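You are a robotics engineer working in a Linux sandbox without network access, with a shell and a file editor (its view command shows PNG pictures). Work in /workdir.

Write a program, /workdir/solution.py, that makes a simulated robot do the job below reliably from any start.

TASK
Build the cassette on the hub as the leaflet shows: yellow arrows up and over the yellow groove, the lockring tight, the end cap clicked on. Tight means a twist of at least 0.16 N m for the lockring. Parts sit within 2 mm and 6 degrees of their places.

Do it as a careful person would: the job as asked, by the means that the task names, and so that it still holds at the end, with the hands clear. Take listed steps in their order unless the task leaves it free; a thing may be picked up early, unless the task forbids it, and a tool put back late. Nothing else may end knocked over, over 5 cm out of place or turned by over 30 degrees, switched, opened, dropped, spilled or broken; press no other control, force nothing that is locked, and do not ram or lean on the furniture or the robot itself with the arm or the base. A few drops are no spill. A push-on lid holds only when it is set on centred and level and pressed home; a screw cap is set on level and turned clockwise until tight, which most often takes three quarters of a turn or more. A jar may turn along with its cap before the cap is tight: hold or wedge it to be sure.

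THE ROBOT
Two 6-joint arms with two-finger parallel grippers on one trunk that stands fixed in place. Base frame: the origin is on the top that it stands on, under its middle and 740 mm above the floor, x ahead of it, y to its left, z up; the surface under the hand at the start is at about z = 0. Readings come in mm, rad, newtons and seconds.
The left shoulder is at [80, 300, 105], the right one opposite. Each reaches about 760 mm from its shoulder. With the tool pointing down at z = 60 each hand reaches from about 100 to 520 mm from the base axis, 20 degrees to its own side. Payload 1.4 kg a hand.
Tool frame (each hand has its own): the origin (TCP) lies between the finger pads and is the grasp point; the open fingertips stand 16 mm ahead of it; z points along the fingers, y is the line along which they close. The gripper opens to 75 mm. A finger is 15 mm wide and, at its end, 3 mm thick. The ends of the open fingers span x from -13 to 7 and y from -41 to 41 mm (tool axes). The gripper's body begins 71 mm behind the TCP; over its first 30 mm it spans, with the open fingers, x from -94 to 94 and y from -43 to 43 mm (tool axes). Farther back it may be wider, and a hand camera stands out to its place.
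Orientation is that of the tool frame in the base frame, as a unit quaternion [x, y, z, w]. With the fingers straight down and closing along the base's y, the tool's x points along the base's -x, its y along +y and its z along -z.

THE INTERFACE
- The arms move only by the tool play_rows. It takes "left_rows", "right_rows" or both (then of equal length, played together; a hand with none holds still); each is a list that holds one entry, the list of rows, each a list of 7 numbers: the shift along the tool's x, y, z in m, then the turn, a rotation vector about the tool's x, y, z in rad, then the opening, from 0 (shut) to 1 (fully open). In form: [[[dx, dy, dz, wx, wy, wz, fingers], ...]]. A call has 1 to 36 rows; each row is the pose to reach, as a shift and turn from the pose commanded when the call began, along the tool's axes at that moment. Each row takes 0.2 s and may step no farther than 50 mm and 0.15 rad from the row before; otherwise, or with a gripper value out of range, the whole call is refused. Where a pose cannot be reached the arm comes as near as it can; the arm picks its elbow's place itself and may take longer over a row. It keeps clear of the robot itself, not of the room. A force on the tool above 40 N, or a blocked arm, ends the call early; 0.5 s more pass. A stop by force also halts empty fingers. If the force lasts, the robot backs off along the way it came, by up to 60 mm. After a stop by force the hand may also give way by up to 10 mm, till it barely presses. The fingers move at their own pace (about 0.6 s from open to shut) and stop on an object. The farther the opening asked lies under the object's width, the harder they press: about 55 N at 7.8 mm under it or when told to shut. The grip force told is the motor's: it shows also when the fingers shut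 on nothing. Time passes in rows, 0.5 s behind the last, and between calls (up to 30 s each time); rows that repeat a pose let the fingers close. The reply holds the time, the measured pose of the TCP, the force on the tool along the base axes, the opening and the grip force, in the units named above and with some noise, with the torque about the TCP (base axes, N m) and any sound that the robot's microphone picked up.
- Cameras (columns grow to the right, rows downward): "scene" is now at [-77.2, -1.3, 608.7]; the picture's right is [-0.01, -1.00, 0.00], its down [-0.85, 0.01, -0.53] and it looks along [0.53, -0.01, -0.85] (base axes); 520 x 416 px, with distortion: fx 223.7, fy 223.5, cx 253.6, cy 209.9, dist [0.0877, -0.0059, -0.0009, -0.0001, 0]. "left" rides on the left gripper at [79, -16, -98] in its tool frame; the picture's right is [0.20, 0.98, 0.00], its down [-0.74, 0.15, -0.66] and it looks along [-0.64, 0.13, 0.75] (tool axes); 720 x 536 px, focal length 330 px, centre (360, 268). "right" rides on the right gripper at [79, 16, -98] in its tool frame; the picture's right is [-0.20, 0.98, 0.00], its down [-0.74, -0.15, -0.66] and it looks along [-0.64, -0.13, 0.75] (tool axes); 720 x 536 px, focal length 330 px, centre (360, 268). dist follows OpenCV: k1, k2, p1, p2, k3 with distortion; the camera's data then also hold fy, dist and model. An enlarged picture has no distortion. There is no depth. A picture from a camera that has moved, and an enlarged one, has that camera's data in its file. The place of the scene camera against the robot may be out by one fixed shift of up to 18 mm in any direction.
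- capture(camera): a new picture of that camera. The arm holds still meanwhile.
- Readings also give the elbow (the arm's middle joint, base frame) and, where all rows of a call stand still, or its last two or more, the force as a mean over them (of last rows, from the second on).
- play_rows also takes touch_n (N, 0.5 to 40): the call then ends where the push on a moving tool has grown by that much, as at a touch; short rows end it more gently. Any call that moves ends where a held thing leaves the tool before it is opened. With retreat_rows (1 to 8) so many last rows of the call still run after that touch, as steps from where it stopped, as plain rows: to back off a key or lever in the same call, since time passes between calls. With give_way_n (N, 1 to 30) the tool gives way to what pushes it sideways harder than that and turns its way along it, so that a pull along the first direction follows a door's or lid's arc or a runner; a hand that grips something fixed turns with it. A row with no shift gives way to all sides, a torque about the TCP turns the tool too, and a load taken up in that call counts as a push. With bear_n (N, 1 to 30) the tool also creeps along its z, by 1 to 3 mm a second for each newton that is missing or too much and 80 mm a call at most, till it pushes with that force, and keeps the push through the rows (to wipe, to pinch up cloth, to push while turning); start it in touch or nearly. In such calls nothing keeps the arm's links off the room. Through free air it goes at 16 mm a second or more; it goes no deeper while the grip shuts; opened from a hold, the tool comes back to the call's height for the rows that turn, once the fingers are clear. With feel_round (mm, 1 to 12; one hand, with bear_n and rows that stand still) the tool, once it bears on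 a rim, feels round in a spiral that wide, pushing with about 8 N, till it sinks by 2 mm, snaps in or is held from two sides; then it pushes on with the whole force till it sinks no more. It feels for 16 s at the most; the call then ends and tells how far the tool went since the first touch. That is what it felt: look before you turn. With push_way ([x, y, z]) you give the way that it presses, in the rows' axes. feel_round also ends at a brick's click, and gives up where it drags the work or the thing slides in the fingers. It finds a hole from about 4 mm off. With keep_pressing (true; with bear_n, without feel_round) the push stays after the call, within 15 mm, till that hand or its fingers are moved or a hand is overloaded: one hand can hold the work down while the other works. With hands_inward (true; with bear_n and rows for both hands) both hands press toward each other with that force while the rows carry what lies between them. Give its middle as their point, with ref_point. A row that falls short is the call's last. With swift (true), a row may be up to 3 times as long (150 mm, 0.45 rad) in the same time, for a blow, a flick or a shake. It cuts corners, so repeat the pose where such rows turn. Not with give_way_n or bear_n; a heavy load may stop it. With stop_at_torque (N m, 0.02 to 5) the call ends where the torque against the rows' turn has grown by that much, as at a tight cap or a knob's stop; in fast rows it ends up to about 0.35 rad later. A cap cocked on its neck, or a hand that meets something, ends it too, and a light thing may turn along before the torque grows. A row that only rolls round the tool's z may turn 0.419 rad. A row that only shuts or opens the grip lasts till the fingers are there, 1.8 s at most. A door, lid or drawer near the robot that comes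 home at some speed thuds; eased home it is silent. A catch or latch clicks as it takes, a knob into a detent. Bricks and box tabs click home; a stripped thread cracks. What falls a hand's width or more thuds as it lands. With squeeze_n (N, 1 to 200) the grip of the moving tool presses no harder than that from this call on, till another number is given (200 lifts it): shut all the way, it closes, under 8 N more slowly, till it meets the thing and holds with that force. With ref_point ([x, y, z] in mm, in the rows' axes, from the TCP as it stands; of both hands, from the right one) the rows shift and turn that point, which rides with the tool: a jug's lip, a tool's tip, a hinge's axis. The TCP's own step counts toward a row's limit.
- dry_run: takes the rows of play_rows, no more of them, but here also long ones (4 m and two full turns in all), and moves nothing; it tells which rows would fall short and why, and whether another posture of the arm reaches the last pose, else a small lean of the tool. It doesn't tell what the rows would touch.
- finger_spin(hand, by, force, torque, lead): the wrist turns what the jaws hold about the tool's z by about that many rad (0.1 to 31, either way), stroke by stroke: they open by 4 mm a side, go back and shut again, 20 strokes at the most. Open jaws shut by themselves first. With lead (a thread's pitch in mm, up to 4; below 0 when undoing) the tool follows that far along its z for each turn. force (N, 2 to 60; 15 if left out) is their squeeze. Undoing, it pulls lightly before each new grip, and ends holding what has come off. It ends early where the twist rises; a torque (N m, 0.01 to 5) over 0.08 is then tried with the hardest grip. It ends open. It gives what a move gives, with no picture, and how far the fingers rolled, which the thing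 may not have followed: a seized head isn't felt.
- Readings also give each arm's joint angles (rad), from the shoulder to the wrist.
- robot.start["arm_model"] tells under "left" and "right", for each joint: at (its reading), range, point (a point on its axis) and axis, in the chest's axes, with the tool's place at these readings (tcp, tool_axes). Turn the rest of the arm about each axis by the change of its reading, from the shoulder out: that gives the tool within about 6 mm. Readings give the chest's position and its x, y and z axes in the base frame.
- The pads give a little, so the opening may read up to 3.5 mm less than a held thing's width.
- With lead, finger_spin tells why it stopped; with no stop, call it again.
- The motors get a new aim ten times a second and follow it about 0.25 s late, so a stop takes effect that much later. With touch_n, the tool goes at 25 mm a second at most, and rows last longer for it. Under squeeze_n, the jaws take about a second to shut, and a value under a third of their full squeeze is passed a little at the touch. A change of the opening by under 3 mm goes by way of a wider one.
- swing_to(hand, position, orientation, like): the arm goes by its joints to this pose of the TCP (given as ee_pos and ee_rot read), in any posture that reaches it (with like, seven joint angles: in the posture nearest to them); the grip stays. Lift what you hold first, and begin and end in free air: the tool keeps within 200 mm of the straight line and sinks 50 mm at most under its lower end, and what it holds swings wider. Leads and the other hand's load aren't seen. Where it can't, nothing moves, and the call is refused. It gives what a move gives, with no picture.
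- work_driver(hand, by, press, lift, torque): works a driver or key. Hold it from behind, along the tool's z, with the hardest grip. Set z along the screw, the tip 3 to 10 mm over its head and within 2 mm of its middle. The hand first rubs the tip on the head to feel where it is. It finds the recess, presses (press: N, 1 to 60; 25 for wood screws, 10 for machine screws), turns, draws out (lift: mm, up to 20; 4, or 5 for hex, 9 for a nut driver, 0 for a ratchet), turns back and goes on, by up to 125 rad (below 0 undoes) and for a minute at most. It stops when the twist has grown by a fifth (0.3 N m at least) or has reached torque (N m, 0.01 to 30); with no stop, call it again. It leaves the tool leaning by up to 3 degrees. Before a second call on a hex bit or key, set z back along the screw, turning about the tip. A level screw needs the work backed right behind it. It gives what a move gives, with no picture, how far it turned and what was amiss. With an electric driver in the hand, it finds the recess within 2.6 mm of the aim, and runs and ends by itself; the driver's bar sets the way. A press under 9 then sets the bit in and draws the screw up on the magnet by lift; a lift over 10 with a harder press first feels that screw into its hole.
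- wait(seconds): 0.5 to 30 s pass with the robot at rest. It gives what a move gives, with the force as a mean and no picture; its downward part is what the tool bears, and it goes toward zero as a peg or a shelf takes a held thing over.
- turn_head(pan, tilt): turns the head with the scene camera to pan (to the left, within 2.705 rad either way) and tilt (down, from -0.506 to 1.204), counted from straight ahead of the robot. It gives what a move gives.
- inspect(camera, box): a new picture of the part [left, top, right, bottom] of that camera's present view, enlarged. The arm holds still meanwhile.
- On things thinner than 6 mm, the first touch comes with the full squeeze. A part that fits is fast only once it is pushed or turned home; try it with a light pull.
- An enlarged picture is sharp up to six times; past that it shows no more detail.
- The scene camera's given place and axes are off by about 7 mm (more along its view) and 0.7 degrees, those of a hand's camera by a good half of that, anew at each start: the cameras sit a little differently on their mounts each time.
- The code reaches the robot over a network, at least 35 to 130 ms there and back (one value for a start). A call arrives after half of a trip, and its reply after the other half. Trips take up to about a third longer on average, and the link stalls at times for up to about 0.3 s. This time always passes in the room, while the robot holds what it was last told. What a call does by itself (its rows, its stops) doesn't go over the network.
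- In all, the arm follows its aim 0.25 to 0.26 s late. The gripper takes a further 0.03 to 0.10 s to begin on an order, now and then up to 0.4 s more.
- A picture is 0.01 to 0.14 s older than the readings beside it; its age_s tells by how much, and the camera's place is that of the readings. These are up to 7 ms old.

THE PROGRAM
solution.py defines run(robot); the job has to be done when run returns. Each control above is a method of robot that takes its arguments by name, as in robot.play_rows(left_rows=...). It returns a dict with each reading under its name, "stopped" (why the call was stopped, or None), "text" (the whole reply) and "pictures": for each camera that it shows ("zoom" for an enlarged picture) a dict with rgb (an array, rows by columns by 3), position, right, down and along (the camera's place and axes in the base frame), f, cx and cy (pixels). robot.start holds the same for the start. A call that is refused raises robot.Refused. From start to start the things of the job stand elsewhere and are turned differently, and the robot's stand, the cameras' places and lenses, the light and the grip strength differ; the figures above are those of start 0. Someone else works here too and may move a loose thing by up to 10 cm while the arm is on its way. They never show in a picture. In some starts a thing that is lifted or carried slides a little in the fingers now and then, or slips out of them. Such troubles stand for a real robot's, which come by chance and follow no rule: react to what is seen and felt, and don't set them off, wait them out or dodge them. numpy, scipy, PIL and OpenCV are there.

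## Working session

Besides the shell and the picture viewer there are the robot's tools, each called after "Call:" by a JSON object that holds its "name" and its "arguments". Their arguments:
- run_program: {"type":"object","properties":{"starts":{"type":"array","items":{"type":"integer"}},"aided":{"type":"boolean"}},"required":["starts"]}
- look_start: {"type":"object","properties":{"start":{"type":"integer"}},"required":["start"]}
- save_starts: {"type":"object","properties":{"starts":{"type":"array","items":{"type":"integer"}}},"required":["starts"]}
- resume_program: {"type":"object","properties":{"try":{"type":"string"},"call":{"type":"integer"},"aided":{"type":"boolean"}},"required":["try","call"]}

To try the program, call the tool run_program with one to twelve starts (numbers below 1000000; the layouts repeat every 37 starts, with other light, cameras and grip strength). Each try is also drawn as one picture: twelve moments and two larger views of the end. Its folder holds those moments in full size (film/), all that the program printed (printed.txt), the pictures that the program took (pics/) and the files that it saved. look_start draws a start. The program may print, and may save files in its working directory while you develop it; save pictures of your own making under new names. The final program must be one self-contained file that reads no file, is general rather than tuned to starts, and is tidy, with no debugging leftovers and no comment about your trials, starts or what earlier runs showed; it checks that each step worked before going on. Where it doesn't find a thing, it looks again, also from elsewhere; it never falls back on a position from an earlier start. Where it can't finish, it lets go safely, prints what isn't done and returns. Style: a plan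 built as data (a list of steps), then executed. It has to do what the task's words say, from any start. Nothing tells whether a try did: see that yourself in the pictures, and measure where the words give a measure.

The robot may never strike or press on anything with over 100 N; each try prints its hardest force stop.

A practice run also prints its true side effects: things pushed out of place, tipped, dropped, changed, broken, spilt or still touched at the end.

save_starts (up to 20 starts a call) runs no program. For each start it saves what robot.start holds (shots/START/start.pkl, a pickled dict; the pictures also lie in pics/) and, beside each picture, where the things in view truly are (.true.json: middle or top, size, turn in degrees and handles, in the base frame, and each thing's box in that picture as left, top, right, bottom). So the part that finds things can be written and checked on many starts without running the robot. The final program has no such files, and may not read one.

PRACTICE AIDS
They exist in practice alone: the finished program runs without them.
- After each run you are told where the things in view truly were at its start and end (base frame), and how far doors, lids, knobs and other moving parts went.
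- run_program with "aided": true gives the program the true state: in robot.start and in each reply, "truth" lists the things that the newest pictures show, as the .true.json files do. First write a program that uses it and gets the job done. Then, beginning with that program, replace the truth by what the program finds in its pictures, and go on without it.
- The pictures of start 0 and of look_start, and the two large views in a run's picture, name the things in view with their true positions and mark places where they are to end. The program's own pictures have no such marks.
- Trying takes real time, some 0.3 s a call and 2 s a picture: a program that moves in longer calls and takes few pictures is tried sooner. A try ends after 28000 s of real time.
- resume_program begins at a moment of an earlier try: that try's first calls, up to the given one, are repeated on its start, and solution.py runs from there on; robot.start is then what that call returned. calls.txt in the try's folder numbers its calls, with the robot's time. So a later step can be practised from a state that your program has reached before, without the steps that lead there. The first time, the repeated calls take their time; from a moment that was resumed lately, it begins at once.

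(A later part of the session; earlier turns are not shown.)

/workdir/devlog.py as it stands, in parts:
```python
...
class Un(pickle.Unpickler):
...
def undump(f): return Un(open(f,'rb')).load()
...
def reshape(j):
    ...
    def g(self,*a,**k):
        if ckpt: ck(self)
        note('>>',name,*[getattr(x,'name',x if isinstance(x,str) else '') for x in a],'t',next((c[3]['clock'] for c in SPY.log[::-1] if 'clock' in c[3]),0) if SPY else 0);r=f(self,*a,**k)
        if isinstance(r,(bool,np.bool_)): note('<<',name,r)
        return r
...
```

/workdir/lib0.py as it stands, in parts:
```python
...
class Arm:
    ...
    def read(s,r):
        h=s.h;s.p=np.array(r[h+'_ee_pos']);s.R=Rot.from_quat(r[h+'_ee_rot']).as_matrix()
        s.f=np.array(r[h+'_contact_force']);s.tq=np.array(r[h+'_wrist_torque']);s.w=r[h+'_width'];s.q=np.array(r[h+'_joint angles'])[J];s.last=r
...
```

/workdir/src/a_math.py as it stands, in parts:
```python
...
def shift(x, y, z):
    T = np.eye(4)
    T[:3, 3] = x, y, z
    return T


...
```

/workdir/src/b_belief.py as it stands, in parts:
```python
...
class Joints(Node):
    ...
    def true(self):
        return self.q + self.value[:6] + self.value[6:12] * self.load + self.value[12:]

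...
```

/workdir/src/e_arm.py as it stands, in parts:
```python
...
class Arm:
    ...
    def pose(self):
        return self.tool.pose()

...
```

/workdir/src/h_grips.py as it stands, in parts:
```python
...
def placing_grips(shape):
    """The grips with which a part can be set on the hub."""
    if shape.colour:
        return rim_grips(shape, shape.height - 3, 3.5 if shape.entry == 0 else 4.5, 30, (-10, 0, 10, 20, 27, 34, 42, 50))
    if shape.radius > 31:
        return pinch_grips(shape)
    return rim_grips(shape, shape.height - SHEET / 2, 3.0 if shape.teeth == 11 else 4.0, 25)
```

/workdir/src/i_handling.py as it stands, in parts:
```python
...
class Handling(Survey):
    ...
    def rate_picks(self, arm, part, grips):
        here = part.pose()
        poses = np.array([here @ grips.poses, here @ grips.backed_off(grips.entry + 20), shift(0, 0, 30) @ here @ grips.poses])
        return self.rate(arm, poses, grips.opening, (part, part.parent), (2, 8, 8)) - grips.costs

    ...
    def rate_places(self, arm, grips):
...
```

```bash
cd /workdir; cat src/i_handling.py src/j_stacking.py src/k_finding.py
```

```text
# ------------------------------------------------------------------------------------ handling

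RESTING = np.r_[-0.6, PARKED[1:]]
SEAT_TURN = rz(180)


class Handling(Survey):
    """Takes parts and carries them."""

    def go(self, arm, goal, opening=None, ignore=()):
        """Travels, and lets the other arm make way if need be."""
        q = goal if goal.ndim == 1 else arm.solve(goal)[0]
        try:
            if self.clearance(arm, q[None], opening, ignore)[0] < min(15, self.clearance(arm, q[None], opening, ignore, [])[0]):
                raise Trouble("the other arm is in the way")
            self.route(arm, q, max(arm.width, opening or 0), ignore)
        except Trouble:
            self.other(arm).travel(RESTING)
        arm.travel(q, opening, ignore)

    # ---- choosing grips

    def rate(self, arm, poses, width, ignore, needed):
        """How good each of some ways is. A way is a column of tool poses; each row has to keep the
        distance in needed. A way that cannot be gone gets minus infinity."""
        q, room = arm.solve(poses)
        room = room.min(0)
        able = np.flatnonzero(room > 0.05)
        rating = np.full(len(room), -np.inf)
        if len(able):
            spare = np.min([self.clearance(arm, row[able], width, ignore, []) - least for row, least in zip(q, needed)], 0)
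            rating[able] = np.where(spare > 0, np.sqrt(np.minimum(room[able] / 0.4, 1)) + 0.7 * np.sqrt(np.clip(spare / 15, 0, 1)), -np.inf)
        return rating

    def rate_picks(self, arm, part, grips):
        here = part.pose()
        poses = np.array([here @ grips.poses, here @ grips.backed_off(grips.entry + 20), shift(0, 0, 30) @ here @ grips.poses])
        return self.rate(arm, poses, grips.opening, (part, part.parent), (2, 8, 8)) - grips.costs

    def over_hub(self, height):
        return self.hub.pose() @ shift(0, 0, height) @ SEAT_TURN

    def on_hub(self):
        return [thing for thing in self.things if self.hub in (thing, thing.parent)]

    def rate_places(self, arm, grips):
        low = grips.shape.entry - 7
        poses = np.array([self.over_hub(low) @ grips.poses, self.over_hub(28) @ grips.poses,
                          self.over_hub(low) @ grips.backed_off(grips.entry + 15)])
        rating = self.rate(arm, poses, grips.opening, self.on_hub(), (5, 10, 8)) - grips.costs
        if grips.pinch:
            deep = self.over_hub(self.stack_top() + 4) @ grips.poses
            rating -= 0.5 * np.isinf(self.rate(arm, deep[None], 6, self.on_hub() + [self.stand], (2,)))
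        return rating

    def stack(self):
        return [part for part in self.parts.values() if part.parent is self.hub and not part.shape.colour]

    def stack_top(self):
        return sum(part.shape.height for part in self.stack()) - 36.2

    def choose(self, arm, part, grips):
        """The best grip for taking a part and the one for setting it on the hub, after their rating."""
        picks, places = self.rate_picks(arm, part, grips), self.rate_places(arm, grips)
        alike = np.eye(len(picks), dtype=bool) if part.shape.teeth else grips.styles[:, None] == grips.styles
        ratings = np.where(alike, np.minimum(picks[:, None], places) + 0.2 * (picks[:, None] + places), -np.inf)
        pick, place = np.unravel_index(ratings.argmax(), ratings.shape)
        return ratings.max() + 0.1 * arm.side, grips[pick], grips[place], arm

    def meetings(self, giver, part, picks, places):
        """Ways to pass a part to the other hand: (rating, pick, place, pose of the part, giver)."""
        taker = self.other(giver)
        first, second = self.rate_picks(giver, part, picks), self.rate_places(taker, places)
        i, j = (np.flatnonzero(np.isfinite(rating)) for rating in (first, second))
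        if not len(i) or not len(j):
            return
        ours, theirs = giver.hand_balls(picks.opening), taker.hand_balls(places.opening)
        pairs = grid(i, j).astype(int)
        worth = np.minimum(first[pairs[:, 0]], second[pairs[:, 1]]) + 0.2 * (first[pairs[:, 0]] + second[pairs[:, 1]])
        count, tried = 3000, 0
        poses = shifts(*self.random.uniform((230, -230, 190), (430, 130, 340), (count, 3)).T)
        poses[:, :3, :3] = Rotation.from_quat(self.random.normal(size=(count, 4))).as_matrix()
        for k in np.argsort(-worth - 0.15 * self.random.random(len(worth)))[:2500]:
            pick, place = picks[pairs[k, 0]], places[pairs[k, 1]]
            gaps = norm(apply(pick.poses, ours[0])[:, None] - apply(place.poses, theirs[0])) - ours[1][:, None] - theirs[1]
            if gaps.min() < 9:
                continue
            (q, room), (p, space) = (arm.solve(np.array([poses @ grip.poses, poses @ grip.backed_off(grip.entry + 20)]))
                                     for arm, grip in ((giver, pick), (taker, place)))
            room = np.minimum(room.min(0), space.min(0))
            for n in np.argsort(-room)[:6]:
                if (room[n] > 0.12 and self.clearance(giver, q[:, n], pick.opening, (part,), []).min() > 30
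                        and self.clearance(taker, p[:, n], place.opening, (part,), []).min() > 30
                        and self.clearance(taker, p[:, n], place.opening, (part,), q[:1, n]).min() > 6):
                    yield worth[k] + np.sqrt(min(room[n] / 0.4, 1)) + 0.02 * min(gaps.min(), 20), pick, place, poses[n], giver
                    break
            tried += 1
            if tried == 25:
                return

    # ---- looking

    def look_round(self, arm):
        """Places a hand against the fixtures."""
        return self.fit([self.picture(arm.camera)], self.fixtures)

    def close_up(self, arm, part):
        margin = 6 + 2 * norm(part.doubt(arm.camera)[:3])
        return self.picture(arm.camera, apply(part.pose(), (0, 0, part.shape.height / 2)), part.shape.radius + margin)

    def recognise(self, picture, part):
        """Fits a part to a picture if its edges and its colour are there."""
        kept = self.belief.keep()
        holder = [part.parent] if part.parent in self.fixtures else []
        if self.fit([picture], [part] + holder, {part: 0.34}):
            if not part.shape.colour or self.scan(picture, part.shape, part.pose()) > 0.25:
                return True
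        self.belief.restore(kept)
        return False

    def read_arrow(self, picture, part):
        """Finds a sprocket and its arrow."""
        turns = np.arange(360.0)
        for _ in range(3):
            fitted = self.recognise(picture, part)
            scores = self.scan(picture, part.shape, part.pose() @ rz(turns))
            if scores.max() < 0.4:
                return False
            x, y = (polar(1, turns) * scores[:, None] ** 4).sum(0)
            turn = np.degrees(np.arctan2(y, x))
            if fitted and abs(turn) < 5:
                return True
            part.value = part.value @ rz(turn)
            part.loosen(spread(0.3, (0, 0, 3)))
        return False

    def nearer_arm(self, point):
        return min(self.arms, key=lambda arm: norm(point[:2] - (60, -300 * arm.side)))

    def study(self, *keys):
        """Reads the arrows of some sprockets, from as few places as will do."""
        left = [self.parts[key] for key in keys]
        for attempt in range(len(left) + 3):
            middle = np.mean([part.pose()[:3, 3] for part in (left if attempt == 0 else left[:1])], 0)
            arm = self.nearer_arm(middle)
            way = left[0].pose()[:3, 2] + (-0.3, 0, 0.9) + self.random.normal(size=3) * 0.1 * min(attempt, 3)
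            self.go(arm, self.viewpoint(arm, middle, 270 if attempt == 0 else 200, way), SLIT)
            self.look_round(arm)
            left = [part for part in left
                    if not (arm.camera.shows(part.pose()[:3, 3]) and self.read_arrow(self.close_up(arm, part), part))]
            if not left:
                return
        raise Trouble(f"the arrow of the {left[0].name} is not in sight")

    # ---- taking

    def grasp(self, arm, part, grip):
        """Closes on a part from a little way off."""
        self.look_round(arm)
        if not self.recognise(self.close_up(arm, part), part):
            raise Missing(part)
        near = grip.backed_off(grip.entry + (-3 if grip.pinch else 3))
        arm.glide(part.pose() @ near, 6)
        if not self.recognise(self.close_up(arm, part), part):
            raise Missing(part)
        arm.settle(part.pose() @ near, 3, 2, tries=2)
        arm.glide(part.pose() @ grip.poses, 5)
        arm.settle(part.pose() @ grip.poses, 1.6 if grip.pinch else 1.0, 1.2, tries=3)
        arm.fingers_to(0, squeeze_n=grip.squeeze)
        if abs(arm.width - grip.width + 1) > 3:
            arm.fingers_to(grip.opening)
            arm.glide(part.pose() @ grip.backed_off(grip.entry + 20), 6)
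            raise Missing(part)

    def clasp(self, arm, part, grip):
        """Lets a part ride with a hand, centred between its pads."""
        ideal, believed = inv(grip.poses), inv(arm.pose()) @ part.pose()
        turn = offset(ideal, believed)[3:] * ([0, 0, 1] if grip.pinch else [1, 1, 0])
        value = ideal @ frame(turn=turn)
        value[[0, 2], 3] = believed[[0, 2], 3]
        yaw = 2.5 * bool(part.shape.teeth)
        part.put(arm.tool, value, spread((1.5, 1.5, 0.5), (0.8, 0.8, yaw)) if grip.pinch else spread(1.0, (2.5, 2.5, yaw)))
        arm.held = part

    def take(self, arm, part, grip):
        self.go(arm, part.pose() @ grip.backed_off(grip.entry + 20), grip.opening, (part,))
        self.grasp(arm, part, grip)
        self.clasp(arm, part, grip)
        arm.glide(shift(0, 0, 30) @ arm.pose(), 6)

    def hand_over(self, giver, part, pick, place, pose):
        taker = self.other(giver)
        self.go(giver, pose @ inv(part.value))
        self.look_round(giver)
        self.recognise(self.close_up(giver, part), part)
        taker.travel(part.pose() @ place.backed_off(place.entry + 20), place.opening)
        self.grasp(taker, part, place)
        away = giver.pose() @ inv(pick.poses) @ pick.backed_off(pick.entry + 25)
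        self.clasp(taker, part, place)
        giver.held = None
        giver.fingers_to(pick.opening)
        giver.glide(away, 8)

    def fetch(self, part):
        """Gets a part into a hand that can set it on the hub. Returns that hand and its grip."""
        grips = placing_grips(part.shape)
        rating, pick, place, arm = max((self.choose(arm, part, grips) for arm in self.arms), key=lambda plan: plan[0])
        if rating < 1.0:
            plans = [plan for giver in self.arms for plan in self.meetings(giver, part, grips, grips)]
            if plans:
                _, pick, place, pose, giver = max(plans, key=lambda plan: plan[0])
                self.take(giver, part, pick)
                self.hand_over(giver, part, pick, place, pose)
                return self.other(giver), place
        if np.isinf(rating):
            raise Trouble(f"no hand reaches the {part.name}")
        self.take(arm, part, pick)
        part.value = part.value @ pick.poses @ inv(place.poses)
        return arm, place


# ------------------------------------------------------------------------------------ stacking

class Stacking(Handling):
    """Sets parts on the hub."""

    def error(self, part, height=0.0):
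        """Shift (mm) and turn (degrees) of a part from its place at a height over the hub."""
        error = offset(self.over_hub(height), part.pose())
        return error[:3], np.degrees(error[3:]) * [1, 1, bool(part.shape.teeth)]

    def height(self, part):
        return self.error(part)[0][2]

    def post_watch(self, arm, tools, radius):
        """Brings the free hand's camera to where it sees the other hand work in some poses."""
        watcher, ways, top = self.other(arm), arm.solve(np.array(tools))[0], self.hub.pose()[:3, 3]
        own = unit((tools[0] @ arm.camera.value)[:3, 3] - top)
        home = unit(links(watcher.side, watcher.tool.q)[0, :3, 3] - top)
        way = unit(np.r_[home[:2] - 0.5 * own[:2], 0]) * (0.5 if radius > 31 else 1.0) + (0, 0, 1)
        self.go(watcher, self.viewpoint(watcher, top, 165, way, 15, ways), SLIT)
        self.look_round(watcher)

    def hub_pictures(self, part, arms):
        middle = (self.hub.pose()[:3, 3] + apply(part.pose(), (0, 0, part.shape.height / 2))) / 2
        return [self.picture(arm.camera, middle, np.clip(part.shape.radius + 6, 26, 42)) for arm in arms]

    def watch(self, part, arms, slip=0.0):
        """Measures a part against the hub; it may have slipped in the fingers by about slip."""
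        part.loosen(spread(0.1 + slip, np.multiply(0.2 + 3 * slip, (1, 1, bool(part.shape.teeth)))))
        pictures = self.hub_pictures(part, arms)
        for doubt in (0, 2, 5):
            part.loosen(spread(doubt, np.multiply(2 * doubt, (1, 1, bool(part.shape.teeth)))))
            if self.fit(pictures, [part, self.hub], {part: 0.38}):
                return
        raise Missing(part)

    def bring(self, arm, part):
        """Carries a part to just over its entry."""
        entry = part.shape.entry
        self.post_watch(arm, [self.over_hub(height) @ inv(part.value) for height in (0, 40, entry - 20)], part.shape.radius)
        self.go(arm, self.over_hub(28) @ inv(part.value))
        self.look_round(arm)
        self.watch(part, self.arms)
        arm.glide(self.over_hub(19) @ inv(part.value), 5)
        arm.settle(self.over_hub(19), 2.5, 1.5, part.value, 2)
        if entry < 10:
            arm.glide(self.over_hub(entry + 6) @ inv(part.value), 5)

    def thread(self, arm, part, deep):
        """Works a part down past the height deep: lines it up, sets it on and stirs it under a light push."""
        entry, watcher = part.shape.entry, self.other(arm)
        for attempt in range(8):
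            for look in range(3):
                self.watch(part, self.arms if attempt and not look else [watcher], 0.3 * bool(attempt))
                move, turn = self.error(part, entry + 5)
                if norm(move[:2]) < 1.4 and abs(move[2]) < 3 and norm(turn) < 1.5:
                    break
                arm.settle(self.over_hub(entry + 5), 0.8, 1.0, part.value, 2)
            hover, start, point = arm.aim, part.pose(), self.hub.pose()[:3, 3]
            goal = self.over_hub(entry - 2.5) @ rz((0, 0, 1, -1, 0, 2, -2, 0)[attempt])
            aims = arm.aims_for([between(start, goal, k) @ inv(part.value) for k in (0.3, 0.6, 0.85, 1)])
            touch = aims[-1]
            arm.play(np.vstack([aims, touch + arm.lean([(0, 0, -1), (0, 0, -2.5)], point)]))
            steps = np.arange(1, 25)
            stir = np.c_[polar(np.minimum(0.3 + steps / 12, (25 - steps) / 4), 72 * steps), -np.maximum(1, steps - 20)]
            for forces in (None, stir):
                if forces is not None:
                    arm.play(touch + arm.lean(forces, point))
                if abs(self.height(part) - deep) < 1.2:
                    self.watch(part, self.arms, 0.3)
                move, turn = self.error(part)
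                if move[2] < deep and norm(move[:2]) < 2.5:
                    return
            arm.play(arm.ramp(arm.aim, hover, 5))
            arm.glide(self.over_hub(entry + 7) @ inv(part.value), 4)
        raise Trouble(f"the {part.name} does not go on the hub")

    def lowest(self, part, back):
        """How low a pinched sprocket can be carried with the fingers drawn back by some mm."""
        floor, top = self.stack_top(), -36.2
        for below in self.stack():
            top += below.shape.height
            overlap = below.shape.radius - TIP_RADIUS - back
            if overlap > 0:
                floor = max(floor, top + 2 + np.interp(overlap, (0, 8, 24, 38), (3, 3.5, 7, 12)))
        return floor + 0.5

    def let_down(self, arm, part, grip):
        """Slides a part down as far as the fingers can follow and lets it go. The fingers leave a
        pinched sprocket downwards, so that it cannot wedge on the splines."""
        seat, held = self.stack_top(), inv(part.value)
        backs = np.arange(0, grip.entry + 8, 4.0) if grip.pinch else np.zeros(1)
        heights = np.array([self.lowest(part, back) for back in backs]) if grip.pinch else np.array([seat + (part.shape.height < 3) * 2.5])
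        for _ in range(30):
            poses = shifts(0, 0, heights - seat) @ self.over_hub(seat) @ held @ shifts(0, 0, -backs)
            q, room = arm.solve(poses)
            blocked = (self.clearance(arm, q, grip.width + 4, self.on_hub() + [part, self.stand]) < 1) | (room < 0.01)
            heights = heights + blocked
        if heights[0] < self.height(part) - 1:
            arm.glide(poses[0], 4)
        if heights[0] < self.height(part) - 2.5:
            arm.play(arm.aim + arm.lean(np.c_[polar(1, 90 * np.arange(8)), np.full(8, -1.5)], self.hub.pose()[:3, 3]))
        arm.fingers_to(grip.width + (3.2 if grip.pinch else 10))
        arm.held = None
        part.put(self.hub, shift(0, 0, seat) @ SEAT_TURN, spread((0.2, 0.2, 0.25), (0.3, 0.3, 1.2 * bool(part.shape.teeth))))
        if grip.pinch:
            arm.play(arm.aims_for([*poses[1:], shift(0, 0, 4) @ poses[-1] @ shift(0, 0, -8), shift(0, 0, 12) @ poses[-1] @ shift(0, 0, -16)]))
        else:
            arm.glide(shift(0, 0, 30) @ arm.pose(), 8)

    def seated(self, part, watcher):
        """Whether a part lies at its place, a sprocket with its arrow over the groove."""
        place, (picture,) = part.value, self.hub_pictures(part, [watcher])
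        kept = self.belief.keep()
        if self.fit([picture], [part, self.hub], {part: 0.38}):
            error = offset(place, part.value)
            if abs(error[2]) < 0.8 and norm(error[3:5]) < 0.03:
                return True
        self.belief.restore(kept)
        return False

    def mount(self, key):
        """Sets a sprocket or a spacer on the splines."""
        part = self.parts[key]
        arm, grip = self.fetch(part)
        self.bring(arm, part)
        self.thread(arm, part, max(-4.0, self.stack_top() + 0.7))
        self.let_down(arm, part, grip)
        if not self.seated(part, self.other(arm)) and not self.seated(part, arm):
            print("not seated", key)


# ------------------------------------------------------------------------------------- finding

class Finding(Stacking):
    """Finds parts that lie loose."""

    def ground_at(self, point):
        """What lies under a point: the table or a base plate, and the height of its top."""
        for plate in (self.stand, self.tray, self.rack):
            if (np.abs(apply(inv(plate.pose()), point)[:2]) < plate.shape.bulk[0][3:5]).all():
                return plate, apply(plate.pose(), (0, 0, PLATE))[2]
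        return self.table, self.table.pose()[2, 3]

    def blobs(self, picture, part):
        """Places on the bench where a patch of the part's colour and about its size shows, likeliest first."""
        shape, eye, found = part.shape, picture.camera.pose()[:3, 3], []
        mask = cv2.morphologyEx((picture.colour(shape.colour) > 0.5).astype(np.uint8), cv2.MORPH_CLOSE, np.ones((3, 3)))
        _, _, stats, middles = cv2.connectedComponentsWithStats(mask)
        for area, pixel in zip(stats[1:, 4], middles[1:]):
            point = picture.ground(pixel, self.table.pose()[2, 3] + shape.height / 2)
            point = picture.ground(pixel, self.ground_at(point)[1] + shape.height / 2)
            seen = apply(inv(picture.camera.pose()), point)
            share = area * (seen[2] / picture.focal) ** 2 * seen[2] / norm(seen) / (3 * shape.radius ** 2)
            x, y, _ = apply(inv(self.stand.pose()), point)
            if seen[2] > 0 and 0.15 < share < 2.5 and -290 < x < 290 and -560 < y < 400:
                if not self.hidden(point[None], eye, part)[0]:
                    found.append((abs(np.log(share)), point))
        return [point for _, point in sorted(found, key=lambda entry: entry[0])]

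    def identify(self, arm, part, point):
        """Tries the ways in which a part can lie near a point against a close picture."""
        shape = part.shape
        picture = self.picture(arm.camera, point, shape.radius + 14)
        middle, sigma = shift(0, 0, -shape.height / 2), spread(4, (3, 3, 0))
        ways = [(np.eye(4), 0.06), (rx(180), 0)] + [(rz(yaw) @ ry(25), 0) for yaw in range(0, 360, 90)]
        ways += [(rz(yaw) @ ry(90), 0) for yaw in range(0, 360, 30)]
        kept, best = self.belief.keep(), (0.42, None)
        for k, (turn, bonus) in enumerate(ways):
            part.put(self.table, inv(self.table.pose()) @ shift(*point) @ turn @ middle, spread(4, (3, 3, 0)) if k < 2 else spread(5, (14, 14, 0)))
            if self.recognise(picture, part) and self.quality[part] + bonus > best[0]:
                best = self.quality[part] + bonus, self.belief.keep()
            self.belief.restore(kept)
            if best[0] > 0.62:
                break
        if best[1]:
            self.belief.restore(best[1])
            part.lost = False

    def examine(self, part, point):
        """Has a close look at a place."""
        arm = self.nearer_arm(point + (0, -60, 0))
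        away = unit(np.r_[point[:2] - self.hub.pose()[:2, 3], 0]) * np.clip(1 - norm(point[:2] - self.hub.pose()[:2, 3]) / 160, 0, 1)
        try:
            self.go(arm, self.viewpoint(arm, point, 190, away + (-0.35, 0, 1)), SLIT)
        except Trouble:
            return
        picture = self.picture(arm.camera)
        self.fit([picture], self.fixtures)
        for near in [near for near in self.blobs(picture, part) if norm(near - point) < 130][:3]:
            if part.lost:
                self.identify(arm, part, near)

    def overviews(self):
        """Pictures of the bench: from the head first, then from the hands."""
        x, y = self.stand.pose()[:2, 3]
        for arm in self.arms:
            arm.travel(RESTING)
        for dx, dy in ((0, 0), (0, -330), (0, 250)):
            yield self.picture(self.scene, (x + dx, y + dy, 0), 240)
        for dx, dy in ((90, 0), (90, -300), (90, 220), (-120, -100), (0, -480), (-120, 200)):
            point = np.array([x + dx, y + dy, 0])
            arm = self.nearer_arm(point + (0, -60, 0))
            try:
                self.go(arm, self.viewpoint(arm, point, 330, (0, 0, 1)), SLIT)
            except Trouble:
                continue
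            picture = self.picture(arm.camera)
            self.fit([picture], self.fixtures)
            yield picture

    def find(self, key):
        """Looks for a loose part until it is recognised from near by."""
        part = self.parts[key]
        part.lost = True
        for picture in self.overviews():
            for point in self.blobs(picture, part)[:3]:
                self.examine(part, point)
                if not part.lost:
                    return
        raise Trouble(f"the {part.name} is not to be found")
```

```bash
cd /workdir; cat devlog.py t.py build.py load.py x1.py; cat resume.txt; ls runs
```

```text
import pickle,os,time,sys
from PIL import Image
np.set_printoptions(precision=2,suppress=True,linewidth=190)
class Spy:
    def __init__(s,r,n=0): s.r=r;s.start=r.start;s.n=n;s.Refused=r.Refused;s.log=[];s.pics=[]
    def __getattr__(s,k):
        def f(**a):
            s.n+=1;t=time.time();rep=getattr(s.r,k)(**a)
            s.log.append((s.n,k,a,{x:v for x,v in rep.items() if x!='pictures'},time.time()-t))
            for p in rep.get('pictures',{}).values(): s.lastpic=(s.n,p)
            if rep.get('stopped'): note('STOPPED',k,rep['stopped'])
            if k!='inspect':
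                for l in rep['text'].split('\n'):
                    if (':' not in l[:24] and 'allow a turn' not in l) or 'sound' in l or 'heard' in l: note('  text:',l[:300])
            return rep
        return f
SPY=None;LOGF=None;QUIET=True
def note(*a):
    global LOGF
    if LOGF is None: LOGF=open('dev.txt','w')
    print(SPY.n if SPY else '',*a,file=LOGF,flush=True)
class Pk(pickle.Pickler):
    def persistent_id(s,o):
        if isinstance(o,Spy): return 'ROBOT'
        if isinstance(o,type) and globals().get(o.__name__) is o and o.__module__==Spy.__module__: return o.__name__
        if isinstance(o,Picture): return 'PIC'
class Un(pickle.Unpickler):
    def persistent_load(s,k): return SPY if k=='ROBOT' else None if k=='PIC' else globals()[k]
def dump(o,f):
    with open(f,'wb') as h: Pk(h).dump(o)
def undump(f): return Un(open(f,'rb')).load()
def overlay(pic,things,hidden):
    im=pic.rgb.copy()
    for t in things:
        s=Sight(pic,t,hidden)
        for u,v in pic.pixels(apply(s.view(),s.points)): cv2.circle(im,(int((u-.5)*16),int((v-.5)*16)),18,(0,255,0),-1,cv2.LINE_AA,4)
    return im
_fit=Cell.fit;_picture=Cell.picture
def picture(self,*a,**k):
    p=_picture(self,*a,**k);p.n=SPY.n;p.data={x:v for x,v in SPY.lastpic[1].items() if x!='rgb'};os.makedirs('raw',exist_ok=True);cv2.imwrite(f'raw/{p.n:04d}.png',p.rgb[...,::-1],[cv2.IMWRITE_PNG_COMPRESSION,1]);return p
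def fit(self,pictures,things,least=None):
    t=time.time();os.makedirs('fit',exist_ok=True);tag=f'fit/{pictures[-1].n:04d}'
    while os.path.exists(tag+'.pkl'): tag+='b'
    dump((self,[(p.n,p.data,p.camera) for p in pictures],things,least),tag+'.pkl')
    cam=pictures[0].camera;before=[inv(cam.pose())@x.pose() for x in things]
    ok=_fit(self,pictures,things,least)
    note('fit',[p.camera.name+'x%.1f'%(p.focal/p.camera.focal) for p in pictures],'OK' if ok else 'REJECTED',' '.join('%s q%.2f d%.1f/%.1f'%(x.name[:9],self.quality[x],norm(offset(b,inv(cam.pose())@x.pose())[:3]),np.degrees(norm(offset(b,inv(cam.pose())@x.pose())[3:]))) for x,b in zip(things,before) if self.quality[x]),'t%.1f'%(time.time()-t))
    Image.fromarray(np.hstack([cv2.resize(overlay(p,things,self.hidden),(720,536)) for p in pictures])).save(tag+'.jpg',quality=88)
    return ok
Cell.fit=fit;Cell.picture=picture
def spy(robot,n=0):
    global SPY
    SPY=Spy(robot,n);return SPY
def finish(): pickle.dump(SPY.log,open('calls.pkl','wb'))
def status(j):
    for a in j.arms: note(a.name,'off',np.degrees(a.tool.value[:6]),'sag',np.degrees(a.tool.value[6:12]),'rest',np.degrees(a.tool.value[12:]),'sd',np.degrees(np.sqrt(np.diag(j.belief.cover)[a.tool.rows][:6])))
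    for t in j.fixtures+[j.leaflet]: note(t.name,t.pose()[:3,3],np.degrees(offset(np.eye(4),t.pose())[3:]))
def resumed(robot):
    f=open('/workdir/resume.txt').read().split()[0];spy(robot,int(f.split('ck')[-1].split('.')[0]));j=undump('/workdir/runs/'+f)
    if 'Job' in globals(): j.__class__=Job
    if 'reshape' in globals(): reshape(j)
    return j
def loadpic(run,n,d,cam):
    d=dict(d);d['rgb']=np.array(Image.open(f'/workdir/runs/{run}/raw/{n:04d}.png').convert('RGB'));p=Picture(d,cam);p.n=n;p.data=d;return p
def loadfit(run,tag):
    j,ps,th,least=undump(f'/workdir/runs/{run}/fit/{tag}.pkl');return j,[loadpic(run,*p) for p in ps],th,least
def deg(o): return np.r_[o[:3],np.degrees(o[3:])]
def reshape(j):
    for t in j.things: t.shape.screen=getattr(t.shape,'screen',None)
    j.leaflet.shape=leaflet_shape()
    j.hub.shape=freehub_shape();j.tray.shape=tray_shape();j.stand.shape=stand_shape();j.rack.shape=rack_shape()
    for k,t in j.parts.items():
        if k[0]=='s': t.shape=spacer_shape()
        elif k=='lockring': t.shape=lockring_shape()
        elif k=='end cap': t.shape=cap_shape()
        elif k[0] in '12': t.shape=sprocket_shape(int(k),SPACER if int(k)<13 else 0)
_play=Arm.play;LAG=[]
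def play(self,aims,opening=None,**o):
    a0,q0=self.aim,self.tool.q;r=_play(self,aims,opening,**o);LAG.append((SPY.n,self.side,a0,q0,np.array(aims),self.tool.q,self.force,self.torque,o))
    note('   play',self.name[0],len(aims),'lag',np.degrees(np.array(aims)[-1]-self.tool.q),'F',self.force,'w',self.width,'g',self.grip,o or '',np.r_[self.cell.error(self.held)] if self.held and hasattr(self.cell,'error') and norm(self.cell.error(self.held)[0])<45 else '');return r
Arm.play=play
def finish(): pickle.dump(SPY.log,open('calls.pkl','wb'));pickle.dump(LAG,open('lag.pkl','wb'))
def ck(j): dump(j,f'ck{SPY.n}.pkl');note('CHECKPOINT')
_watch=Stacking.watch
def watch(self,part,*a,**k):
    b=np.r_[self.error(part)];g=part.value;_watch(self,part,*a,**k)
    note('WATCH',part.name,b,'->',np.r_[self.error(part)],'dG',deg(offset(g,part.value)))
Stacking.watch=watch
def traced(cls,name,ckpt=False):
    f=getattr(cls,name)
    def g(self,*a,**k):
        if ckpt: ck(self)
        note('>>',name,*[getattr(x,'name',x if isinstance(x,str) else '') for x in a],'t',next((c[3]['clock'] for c in SPY.log[::-1] if 'clock' in c[3]),0) if SPY else 0);r=f(self,*a,**k)
        if isinstance(r,(bool,np.bool_)): note('<<',name,r)
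        return r
    setattr(cls,name,g)
for c,n in((Handling,'take'),(Handling,'hand_over'),(Stacking,'bring'),(Stacking,'thread'),(Stacking,'let_down'),(Stacking,'seated'),(Finding,'find'),(Finding,'examine'),(Finding,'identify')): traced(c,n)
exec(open('load.py').read())
class Job(Finding): pass
LOGF=sys.stdout
for dx,dy in((0,0),(0,-250),(0,-350),(-150,-350)):
  j=undump('runs/014_start0/ck37.pkl');j.__class__=Job;reshape(j)
  for t in j.things:
    if t.parent and t.parent.parent is j.table and t in j.fixtures+[j.leaflet]: t.parent.value=shift(dx,dy,0)@t.parent.value
  print(dx,dy)
  for k in('25','23','21','19','17','15'):
    p=j.parts[k];g=placing_grips(p.shape);t=time.time()
    r,pick,place,arm=max((j.choose(a,p,g) for a in j.arms),key=lambda c:c[0]);o=[k,arm.name,round(r,2)]
    if r<1:
        P=[x for a in j.arms for x in j.meetings(a,p,g,g)]
        if P:
            w,pick,place,pose,giver=max(P,key=lambda c:c[0]);A=lambda H:np.degrees(np.arctan2(H[1,3],H[0,3])).round()
            o+=[len(P),round(w,2),giver.name,A(pick.poses),pick.styles,A(place.poses),place.styles,pose[:3,3],'place',j.rate_places(j.other(giver),place[None] if 0 else Grips(p.shape,place.poses[None],np.zeros(1),0,SHEET,0,True))]
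    print(*o,round(time.time()-t,1))
    p.put(j.hub,shift(0,0,j.stack_top())@SEAT_TURN,spread(0,0));s=j.parts['s%d'%((27-int(k))//2)]
    print('   spacer',[round(j.choose(a,s,placing_grips(s.shape))[0],2) for a in j.arms]);s.put(j.hub,shift(0,0,j.stack_top())@SEAT_TURN,spread(0,0))
  print([(k,[round(float(j.choose(a,j.parts[k],placing_grips(j.parts[k].shape))[0]),2) for a in j.arms]) for k in('14','s7','13','12','11')])
import sys,glob
s=''.join(open(f).read() for f in sorted(glob.glob('/workdir/src/*.py')))
for f in sys.argv[1:]: s+='\n\n'+open(f).read()
open('/workdir/solution.py','w').write(s)
import glob
for _f in sorted(glob.glob('/workdir/src/*.py'))+['/workdir/devlog.py']: exec(compile(open(_f).read(),_f,'exec'))
def run(robot):
    j=Survey(spy(robot));t=time.time()
    try:
        j.open_view();j.find_fixtures();status(j);j.calibrate();status(j);dump(j,f'ck{SPY.n}.pkl')
    finally: finish();print('real',time.time()-t,os.path.exists('/workdir/NOTES.md'),os.getcwd())
014_start0/ck37.pkl
002_start1
005_start0
006_start0
007_start0
008_start0
009_start0
010_start0
011_start0
012_start0
013_start0
014_start0
014_start12
015_start0
016_start0
017_start0
018_start0
```

View /workdir/start0/pics/000_scene.png

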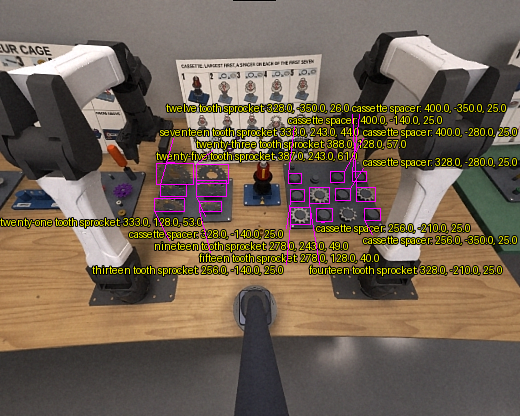

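```bash
cd /workdir; ls runs/018_start0 runs/018_start0/film; ls shots | head -50; ls shots/12 shots/12/pics
```

```text
runs/018_start0:
calls.pkl
calls.txt
ck113.pkl
ck133.pkl
ck153.pkl
ck176.pkl
ck197.pkl
ck215.pkl
ck236.pkl
ck276.pkl
ck294.pkl
ck311.pkl
ck334.pkl
ck347.pkl
ck363.pkl
ck383.pkl
ck403.pkl
ck439.pkl
ck456.pkl
ck55.pkl
ck77.pkl
ck95.pkl
dev.txt
film
film.png
fit
lag.pkl
pics
printed.txt
raw
solution.py

runs/018_start0/film:
00_67s.png
01_86s.png
02_118s.png
03_139s.png
04_181s.png
05_215s.png
06_279s.png
07_333s.png
08_416s.png
09_494s.png
10_611s.png
11_683s.png
0
1
10
11
12
13
14
15
16
17
18
19
2
20
21
22
23
24
25
26
27
28
29
3
30
31
32
33
34
35
36
37
4
41
43
5
6
7
8
9
shots/12:
pics
start.pkl

shots/12/pics:
000_left.json
000_left.png
000_left.true.json
000_right.json
000_right.png
000_right.true.json
000_scene.json
000_scene.png
000_scene.true.json
```

```bash
cd /workdir; cat > t.py <<'E'
exec(open('load.py').read())
class Job(Finding): pass
LOGF=sys.stdout
def shifted(dx,dy):
  j=undump('runs/014_start0/ck37.pkl');j.__class__=Job;reshape(j)
  for t in j.things:
    if t.parent and t.parent.parent is j.table and t in j.fixtures+[j.leaflet]: t.parent.value=shift(dx,dy,0)@t.parent.value
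  return j
A=lambda H:np.degrees(np.arctan2(H[...,1,3],H[...,0,3])).round()
if __name__=='__main__':
 for dx,dy in((0,-250),(0,-350),(-150,-350)):
  j=shifted(dx,dy)
  print(dx,dy,j.hub.pose()[:3,3],[np.degrees(a.tool.true()-a.tool.q) for a in j.arms])
  for k in('25','23','15'):
    p=j.parts[k];g=placing_grips(p.shape)
    for a in j.arms:
      for nm,r in(('pick',j.rate_picks(a,p,g)),('place',j.rate_places(a,g))):
        s=''
        for st in np.unique(g.styles):
          m=(g.styles==st)&np.isfinite(r)
          if m.any(): s+=' %d:[%d..%d n%d best %.1f@%d]'%(st,A(g.poses[m]).min(),A(g.poses[m]).max(),m.sum(),r[m].max(),A(g.poses[m])[r[m].argmax()])
        print(k,a.name,nm,s)
E
python t.py
```

```text
0 -250 [ 350.25 -280.43  142.22] [array([-0.07,  0.46, -0.1 ,  0.65,  0.6 ,  0.35]), array([ 2.05, -0.39,  0.49, -2.25,  3.36, -1.84])]
25 right pick  -930:[-24..1 n6 best 1.6@-14] -915:[-33..-8 n6 best 1.6@-23] -900:[-37..-17 n5 best 1.7@-32] -885:[-46..-26 n5 best 1.6@-41] -870:[-55..-35 n5 best 1.5@-45]
25 right place 
25 left pick  870:[40..40 n1 best 0.8@40] 885:[31..31 n1 best 1.0@31] 900:[22..22 n1 best 1.1@22] 915:[13..13 n1 best 1.0@13] 930:[4..9 n2 best 0.9@4]
25 left place  -930:[-49..1 n9 best 1.5@-29] -915:[-58..-3 n11 best 1.5@-33] -900:[-67..-12 n10 best 1.6@-42] -885:[-71..-21 n9 best 1.5@-51] -870:[-80..-25 n11 best 1.4@-55] 870:[-25..20 n10 best 1.4@-15] 885:[-29..11 n9 best 1.5@-24] 900:[-113..2 n10 best 1.6@-33] 915:[-47..-7 n9 best 1.5@-32] 930:[-51..-16 n8 best 1.5@-36]
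23 right pick  -930:[-9..11 n5 best 1.3@-4] -915:[-18..2 n5 best 1.3@-8] -900:[-22..-7 n4 best 1.4@-17] -885:[-31..-16 n4 best 1.3@-26] -870:[-35..-20 n4 best 1.2@-30] 870:[-5..20 n6 best 1.3@0] 885:[-14..11 n6 best 1.4@-9] 900:[-23..2 n6 best 1.4@-13] 915:[-27..-7 n5 best 1.3@-22] 930:[-31..-11 n5 best 1.3@-26]
23 right place 
23 left pick  870:[50..55 n2 best 1.2@50] 885:[41..46 n2 best 1.3@41] 900:[32..37 n2 best 1.3@37] 915:[23..28 n2 best 1.3@28] 930:[19..19 n1 best 1.1@19]
23 left place  -930:[-49..1 n9 best 1.4@-29] -915:[-58..-3 n11 best 1.5@-33] -900:[-67..-12 n10 best 1.6@-42] -885:[-71..-21 n9 best 1.5@-51] -870:[-80..-25 n11 best 1.4@-55] 870:[-25..20 n10 best 1.4@-15] 885:[-29..11 n9 best 1.5@-24] 900:[-113..2 n10 best 1.6@-28] 915:[-47..-7 n9 best 1.5@-32] 930:[-51..-16 n8 best 1.4@-36]
15 right pick  -930:[-44..31 n16 best 1.3@-39] -915:[-53..22 n16 best 1.5@-48] -900:[-62..13 n16 best 1.7@-57] -885:[-66..4 n15 best 1.5@-61] -870:[-75..-5 n15 best 1.3@-70] 870:[-15..0 n4 best 1.0@-10] 885:[-24..-4 n5 best 1.2@-14] 900:[-33..-13 n5 best 1.3@-23] 915:[-37..-17 n5 best 1.2@-27] 930:[-46..-26 n5 best 0.9@-36]
15 right place  -930:[51..51 n1 best 0.1@51] -915:[42..42 n1 best 0.3@42] -900:[33..33 n1 best 0.5@33] 900:[-23..-23 n1 best 0.5@-23] 915:[-32..-32 n1 best 0.3@-32] 930:[-41..-41 n1 best 0.2@-41]
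15 left pick  870:[35..60 n6 best 1.3@45] 885:[26..51 n6 best 1.5@36] 900:[17..42 n6 best 1.7@27] 915:[8..33 n6 best 1.5@18] 930:[-1..24 n6 best 1.3@9]
15 left place  -930:[-34..1 n8 best 1.2@-29] -915:[-58..-3 n10 best 1.4@-33] -900:[-67..-12 n9 best 1.6@-42] -885:[-71..-21 n9 best 1.4@-51] -870:[-80..-25 n10 best 1.2@-55] 870:[-25..20 n10 best 1.2@-15] 885:[-29..11 n9 best 1.4@-19] 900:[-113..2 n10 best 1.6@-28] 915:[-47..-7 n9 best 1.4@-32] 930:[-51..-16 n8 best 1.2@-36]
0 -350 [ 350.25 -380.43  142.22] [array([-0.07,  0.46, -0.1 ,  0.65,  0.6 ,  0.35]), array([ 2.05, -0.39,  0.49, -2.25,  3.36, -1.84])]
25 right pick  -930:[-24..6 n7 best 1.5@-14] -915:[-33..-3 n7 best 1.5@-23] -900:[-37..-12 n6 best 1.6@-32] -885:[-46..-16 n7 best 1.5@-41] -870:[-55..-25 n7 best 1.4@-50] 870:[-10..15 n6 best 1.3@-5] 885:[-19..6 n6 best 1.4@-14] 900:[-28..-3 n6 best 1.4@-18] 915:[-37..-7 n7 best 1.4@-27] 930:[-41..-16 n6 best 1.3@-36]
25 right place 
25 left pick 
25 left place  -930:[-49..-24 n4 best 1.4@-29] -915:[-58..-33 n5 best 1.5@-38] -900:[-67..-42 n4 best 1.4@-42] -885:[-71..-46 n4 best 1.5@-51] -870:[-80..-55 n5 best 1.4@-60] 870:[-25..0 n6 best 1.4@-15] 885:[-29..-4 n6 best 1.5@-24] 900:[-38..-13 n6 best 1.6@-33] 915:[-47..-22 n6 best 1.5@-32] 930:[-51..-26 n6 best 1.5@-36]
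23 right pick  -930:[-9..21 n7 best 1.2@-4] -915:[-18..12 n7 best 1.3@-8] -900:[-22..3 n6 best 1.4@-17] -885:[-31..-6 n6 best 1.2@-21] -870:[-35..-10 n6 best 1.2@-30] 870:[-5..30 n8 best 1.2@0] 885:[-14..21 n8 best 1.3@-9] 900:[-23..12 n8 best 1.4@-13] 915:[-27..3 n7 best 1.3@-17] 930:[-31..-6 n6 best 1.2@-26]
23 right place 
23 left pick 
23 left place  -930:[-49..-24 n4 best 1.4@-29] -915:[-58..-33 n5 best 1.5@-38] -900:[-67..-42 n4 best 1.4@-42] -885:[-71..-46 n4 best 1.4@-51] -870:[-80..-55 n5 best 1.4@-60] 870:[-25..0 n6 best 1.4@-15] 885:[-29..-4 n6 best 1.5@-24] 900:[-38..-13 n6 best 1.6@-28] 915:[-47..-22 n6 best 1.5@-32] 930:[-51..-26 n6 best 1.4@-36]
15 right pick  -930:[-34..41 n16 best 1.2@-4] -915:[-38..32 n15 best 1.4@-13] -900:[-47..23 n15 best 1.6@-22] -885:[-56..19 n16 best 1.4@-31] -870:[-65..10 n16 best 1.2@-40] 870:[-10..30 n9 best 1.2@0] 885:[-19..21 n9 best 1.4@-9] 900:[-28..12 n9 best 1.6@-18] 915:[-32..8 n9 best 1.4@-27] 930:[-41..-1 n9 best 1.2@-31]
15 right place  -930:[31..31 n1 best 0.2@31] -915:[22..22 n1 best 0.4@22] -900:[13..13 n1 best 0.5@13] -885:[4..4 n1 best 0.3@4]
15 left pick  870:[50..60 n3 best 1.2@50] 885:[41..51 n3 best 1.3@46] 900:[32..42 n3 best 1.5@37] 915:[28..33 n2 best 1.4@28] 930:[19..24 n2 best 1.1@19]
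15 left place  -930:[-34..-24 n3 best 1.2@-29] -915:[-58..-33 n4 best 1.4@-38] -900:[-67..-42 n3 best 1.4@-42] -885:[-71..-46 n4 best 1.3@-51] -870:[-80..-55 n4 best 1.1@-60] 870:[-25..0 n6 best 1.2@-15] 885:[-29..-4 n6 best 1.4@-19] 900:[-38..-13 n6 best 1.6@-28] 915:[-47..-22 n6 best 1.4@-32] 930:[-51..-26 n6 best 1.2@-36]
-150 -350 [ 200.25 -380.43  142.27] [array([-0.07,  0.46, -0.1 ,  0.65,  0.6 ,  0.35]), array([ 2.05, -0.39,  0.49, -2.25,  3.36, -1.84])]
25 right pick  -930:[-24..21 n10 best 1.6@-14] -915:[-33..12 n10 best 1.6@-23] -900:[-37..3 n9 best 1.7@-32] -885:[-46..-6 n9 best 1.6@-41] -870:[-55..-15 n9 best 1.5@-45] 870:[-10..-10 n1 best 0.8@-10] 885:[-19..-14 n2 best 1.0@-14] 900:[-28..-23 n2 best 1.1@-23] 915:[-37..-32 n2 best 1.0@-32] 930:[-41..-36 n2 best 1.0@-36]
25 right place 
25 left pick 
25 left place 
23 right pick  -930:[-9..31 n9 best 1.2@1] -915:[-18..22 n9 best 1.3@-8] -900:[-22..13 n8 best 1.3@-17] -885:[-31..-1 n7 best 1.2@-21] -870:[-35..-10 n6 best 1.2@-30] 870:[-5..25 n7 best 1.1@5] 885:[-14..16 n7 best 1.2@-4] 900:[-23..7 n7 best 1.3@-13] 915:[-27..-2 n6 best 1.2@-17] 930:[-31..-11 n5 best 1.1@-26]
23 right place 
23 left pick 
23 left place 
15 right pick  -930:[-9..41 n11 best 1.0@6] -915:[-18..32 n11 best 1.1@-3] -900:[-27..18 n10 best 1.3@-12] -885:[-31..9 n9 best 1.1@-16] -870:[-40..-5 n8 best 0.9@-25]
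15 right place 
15 left pick 
15 left place 
```

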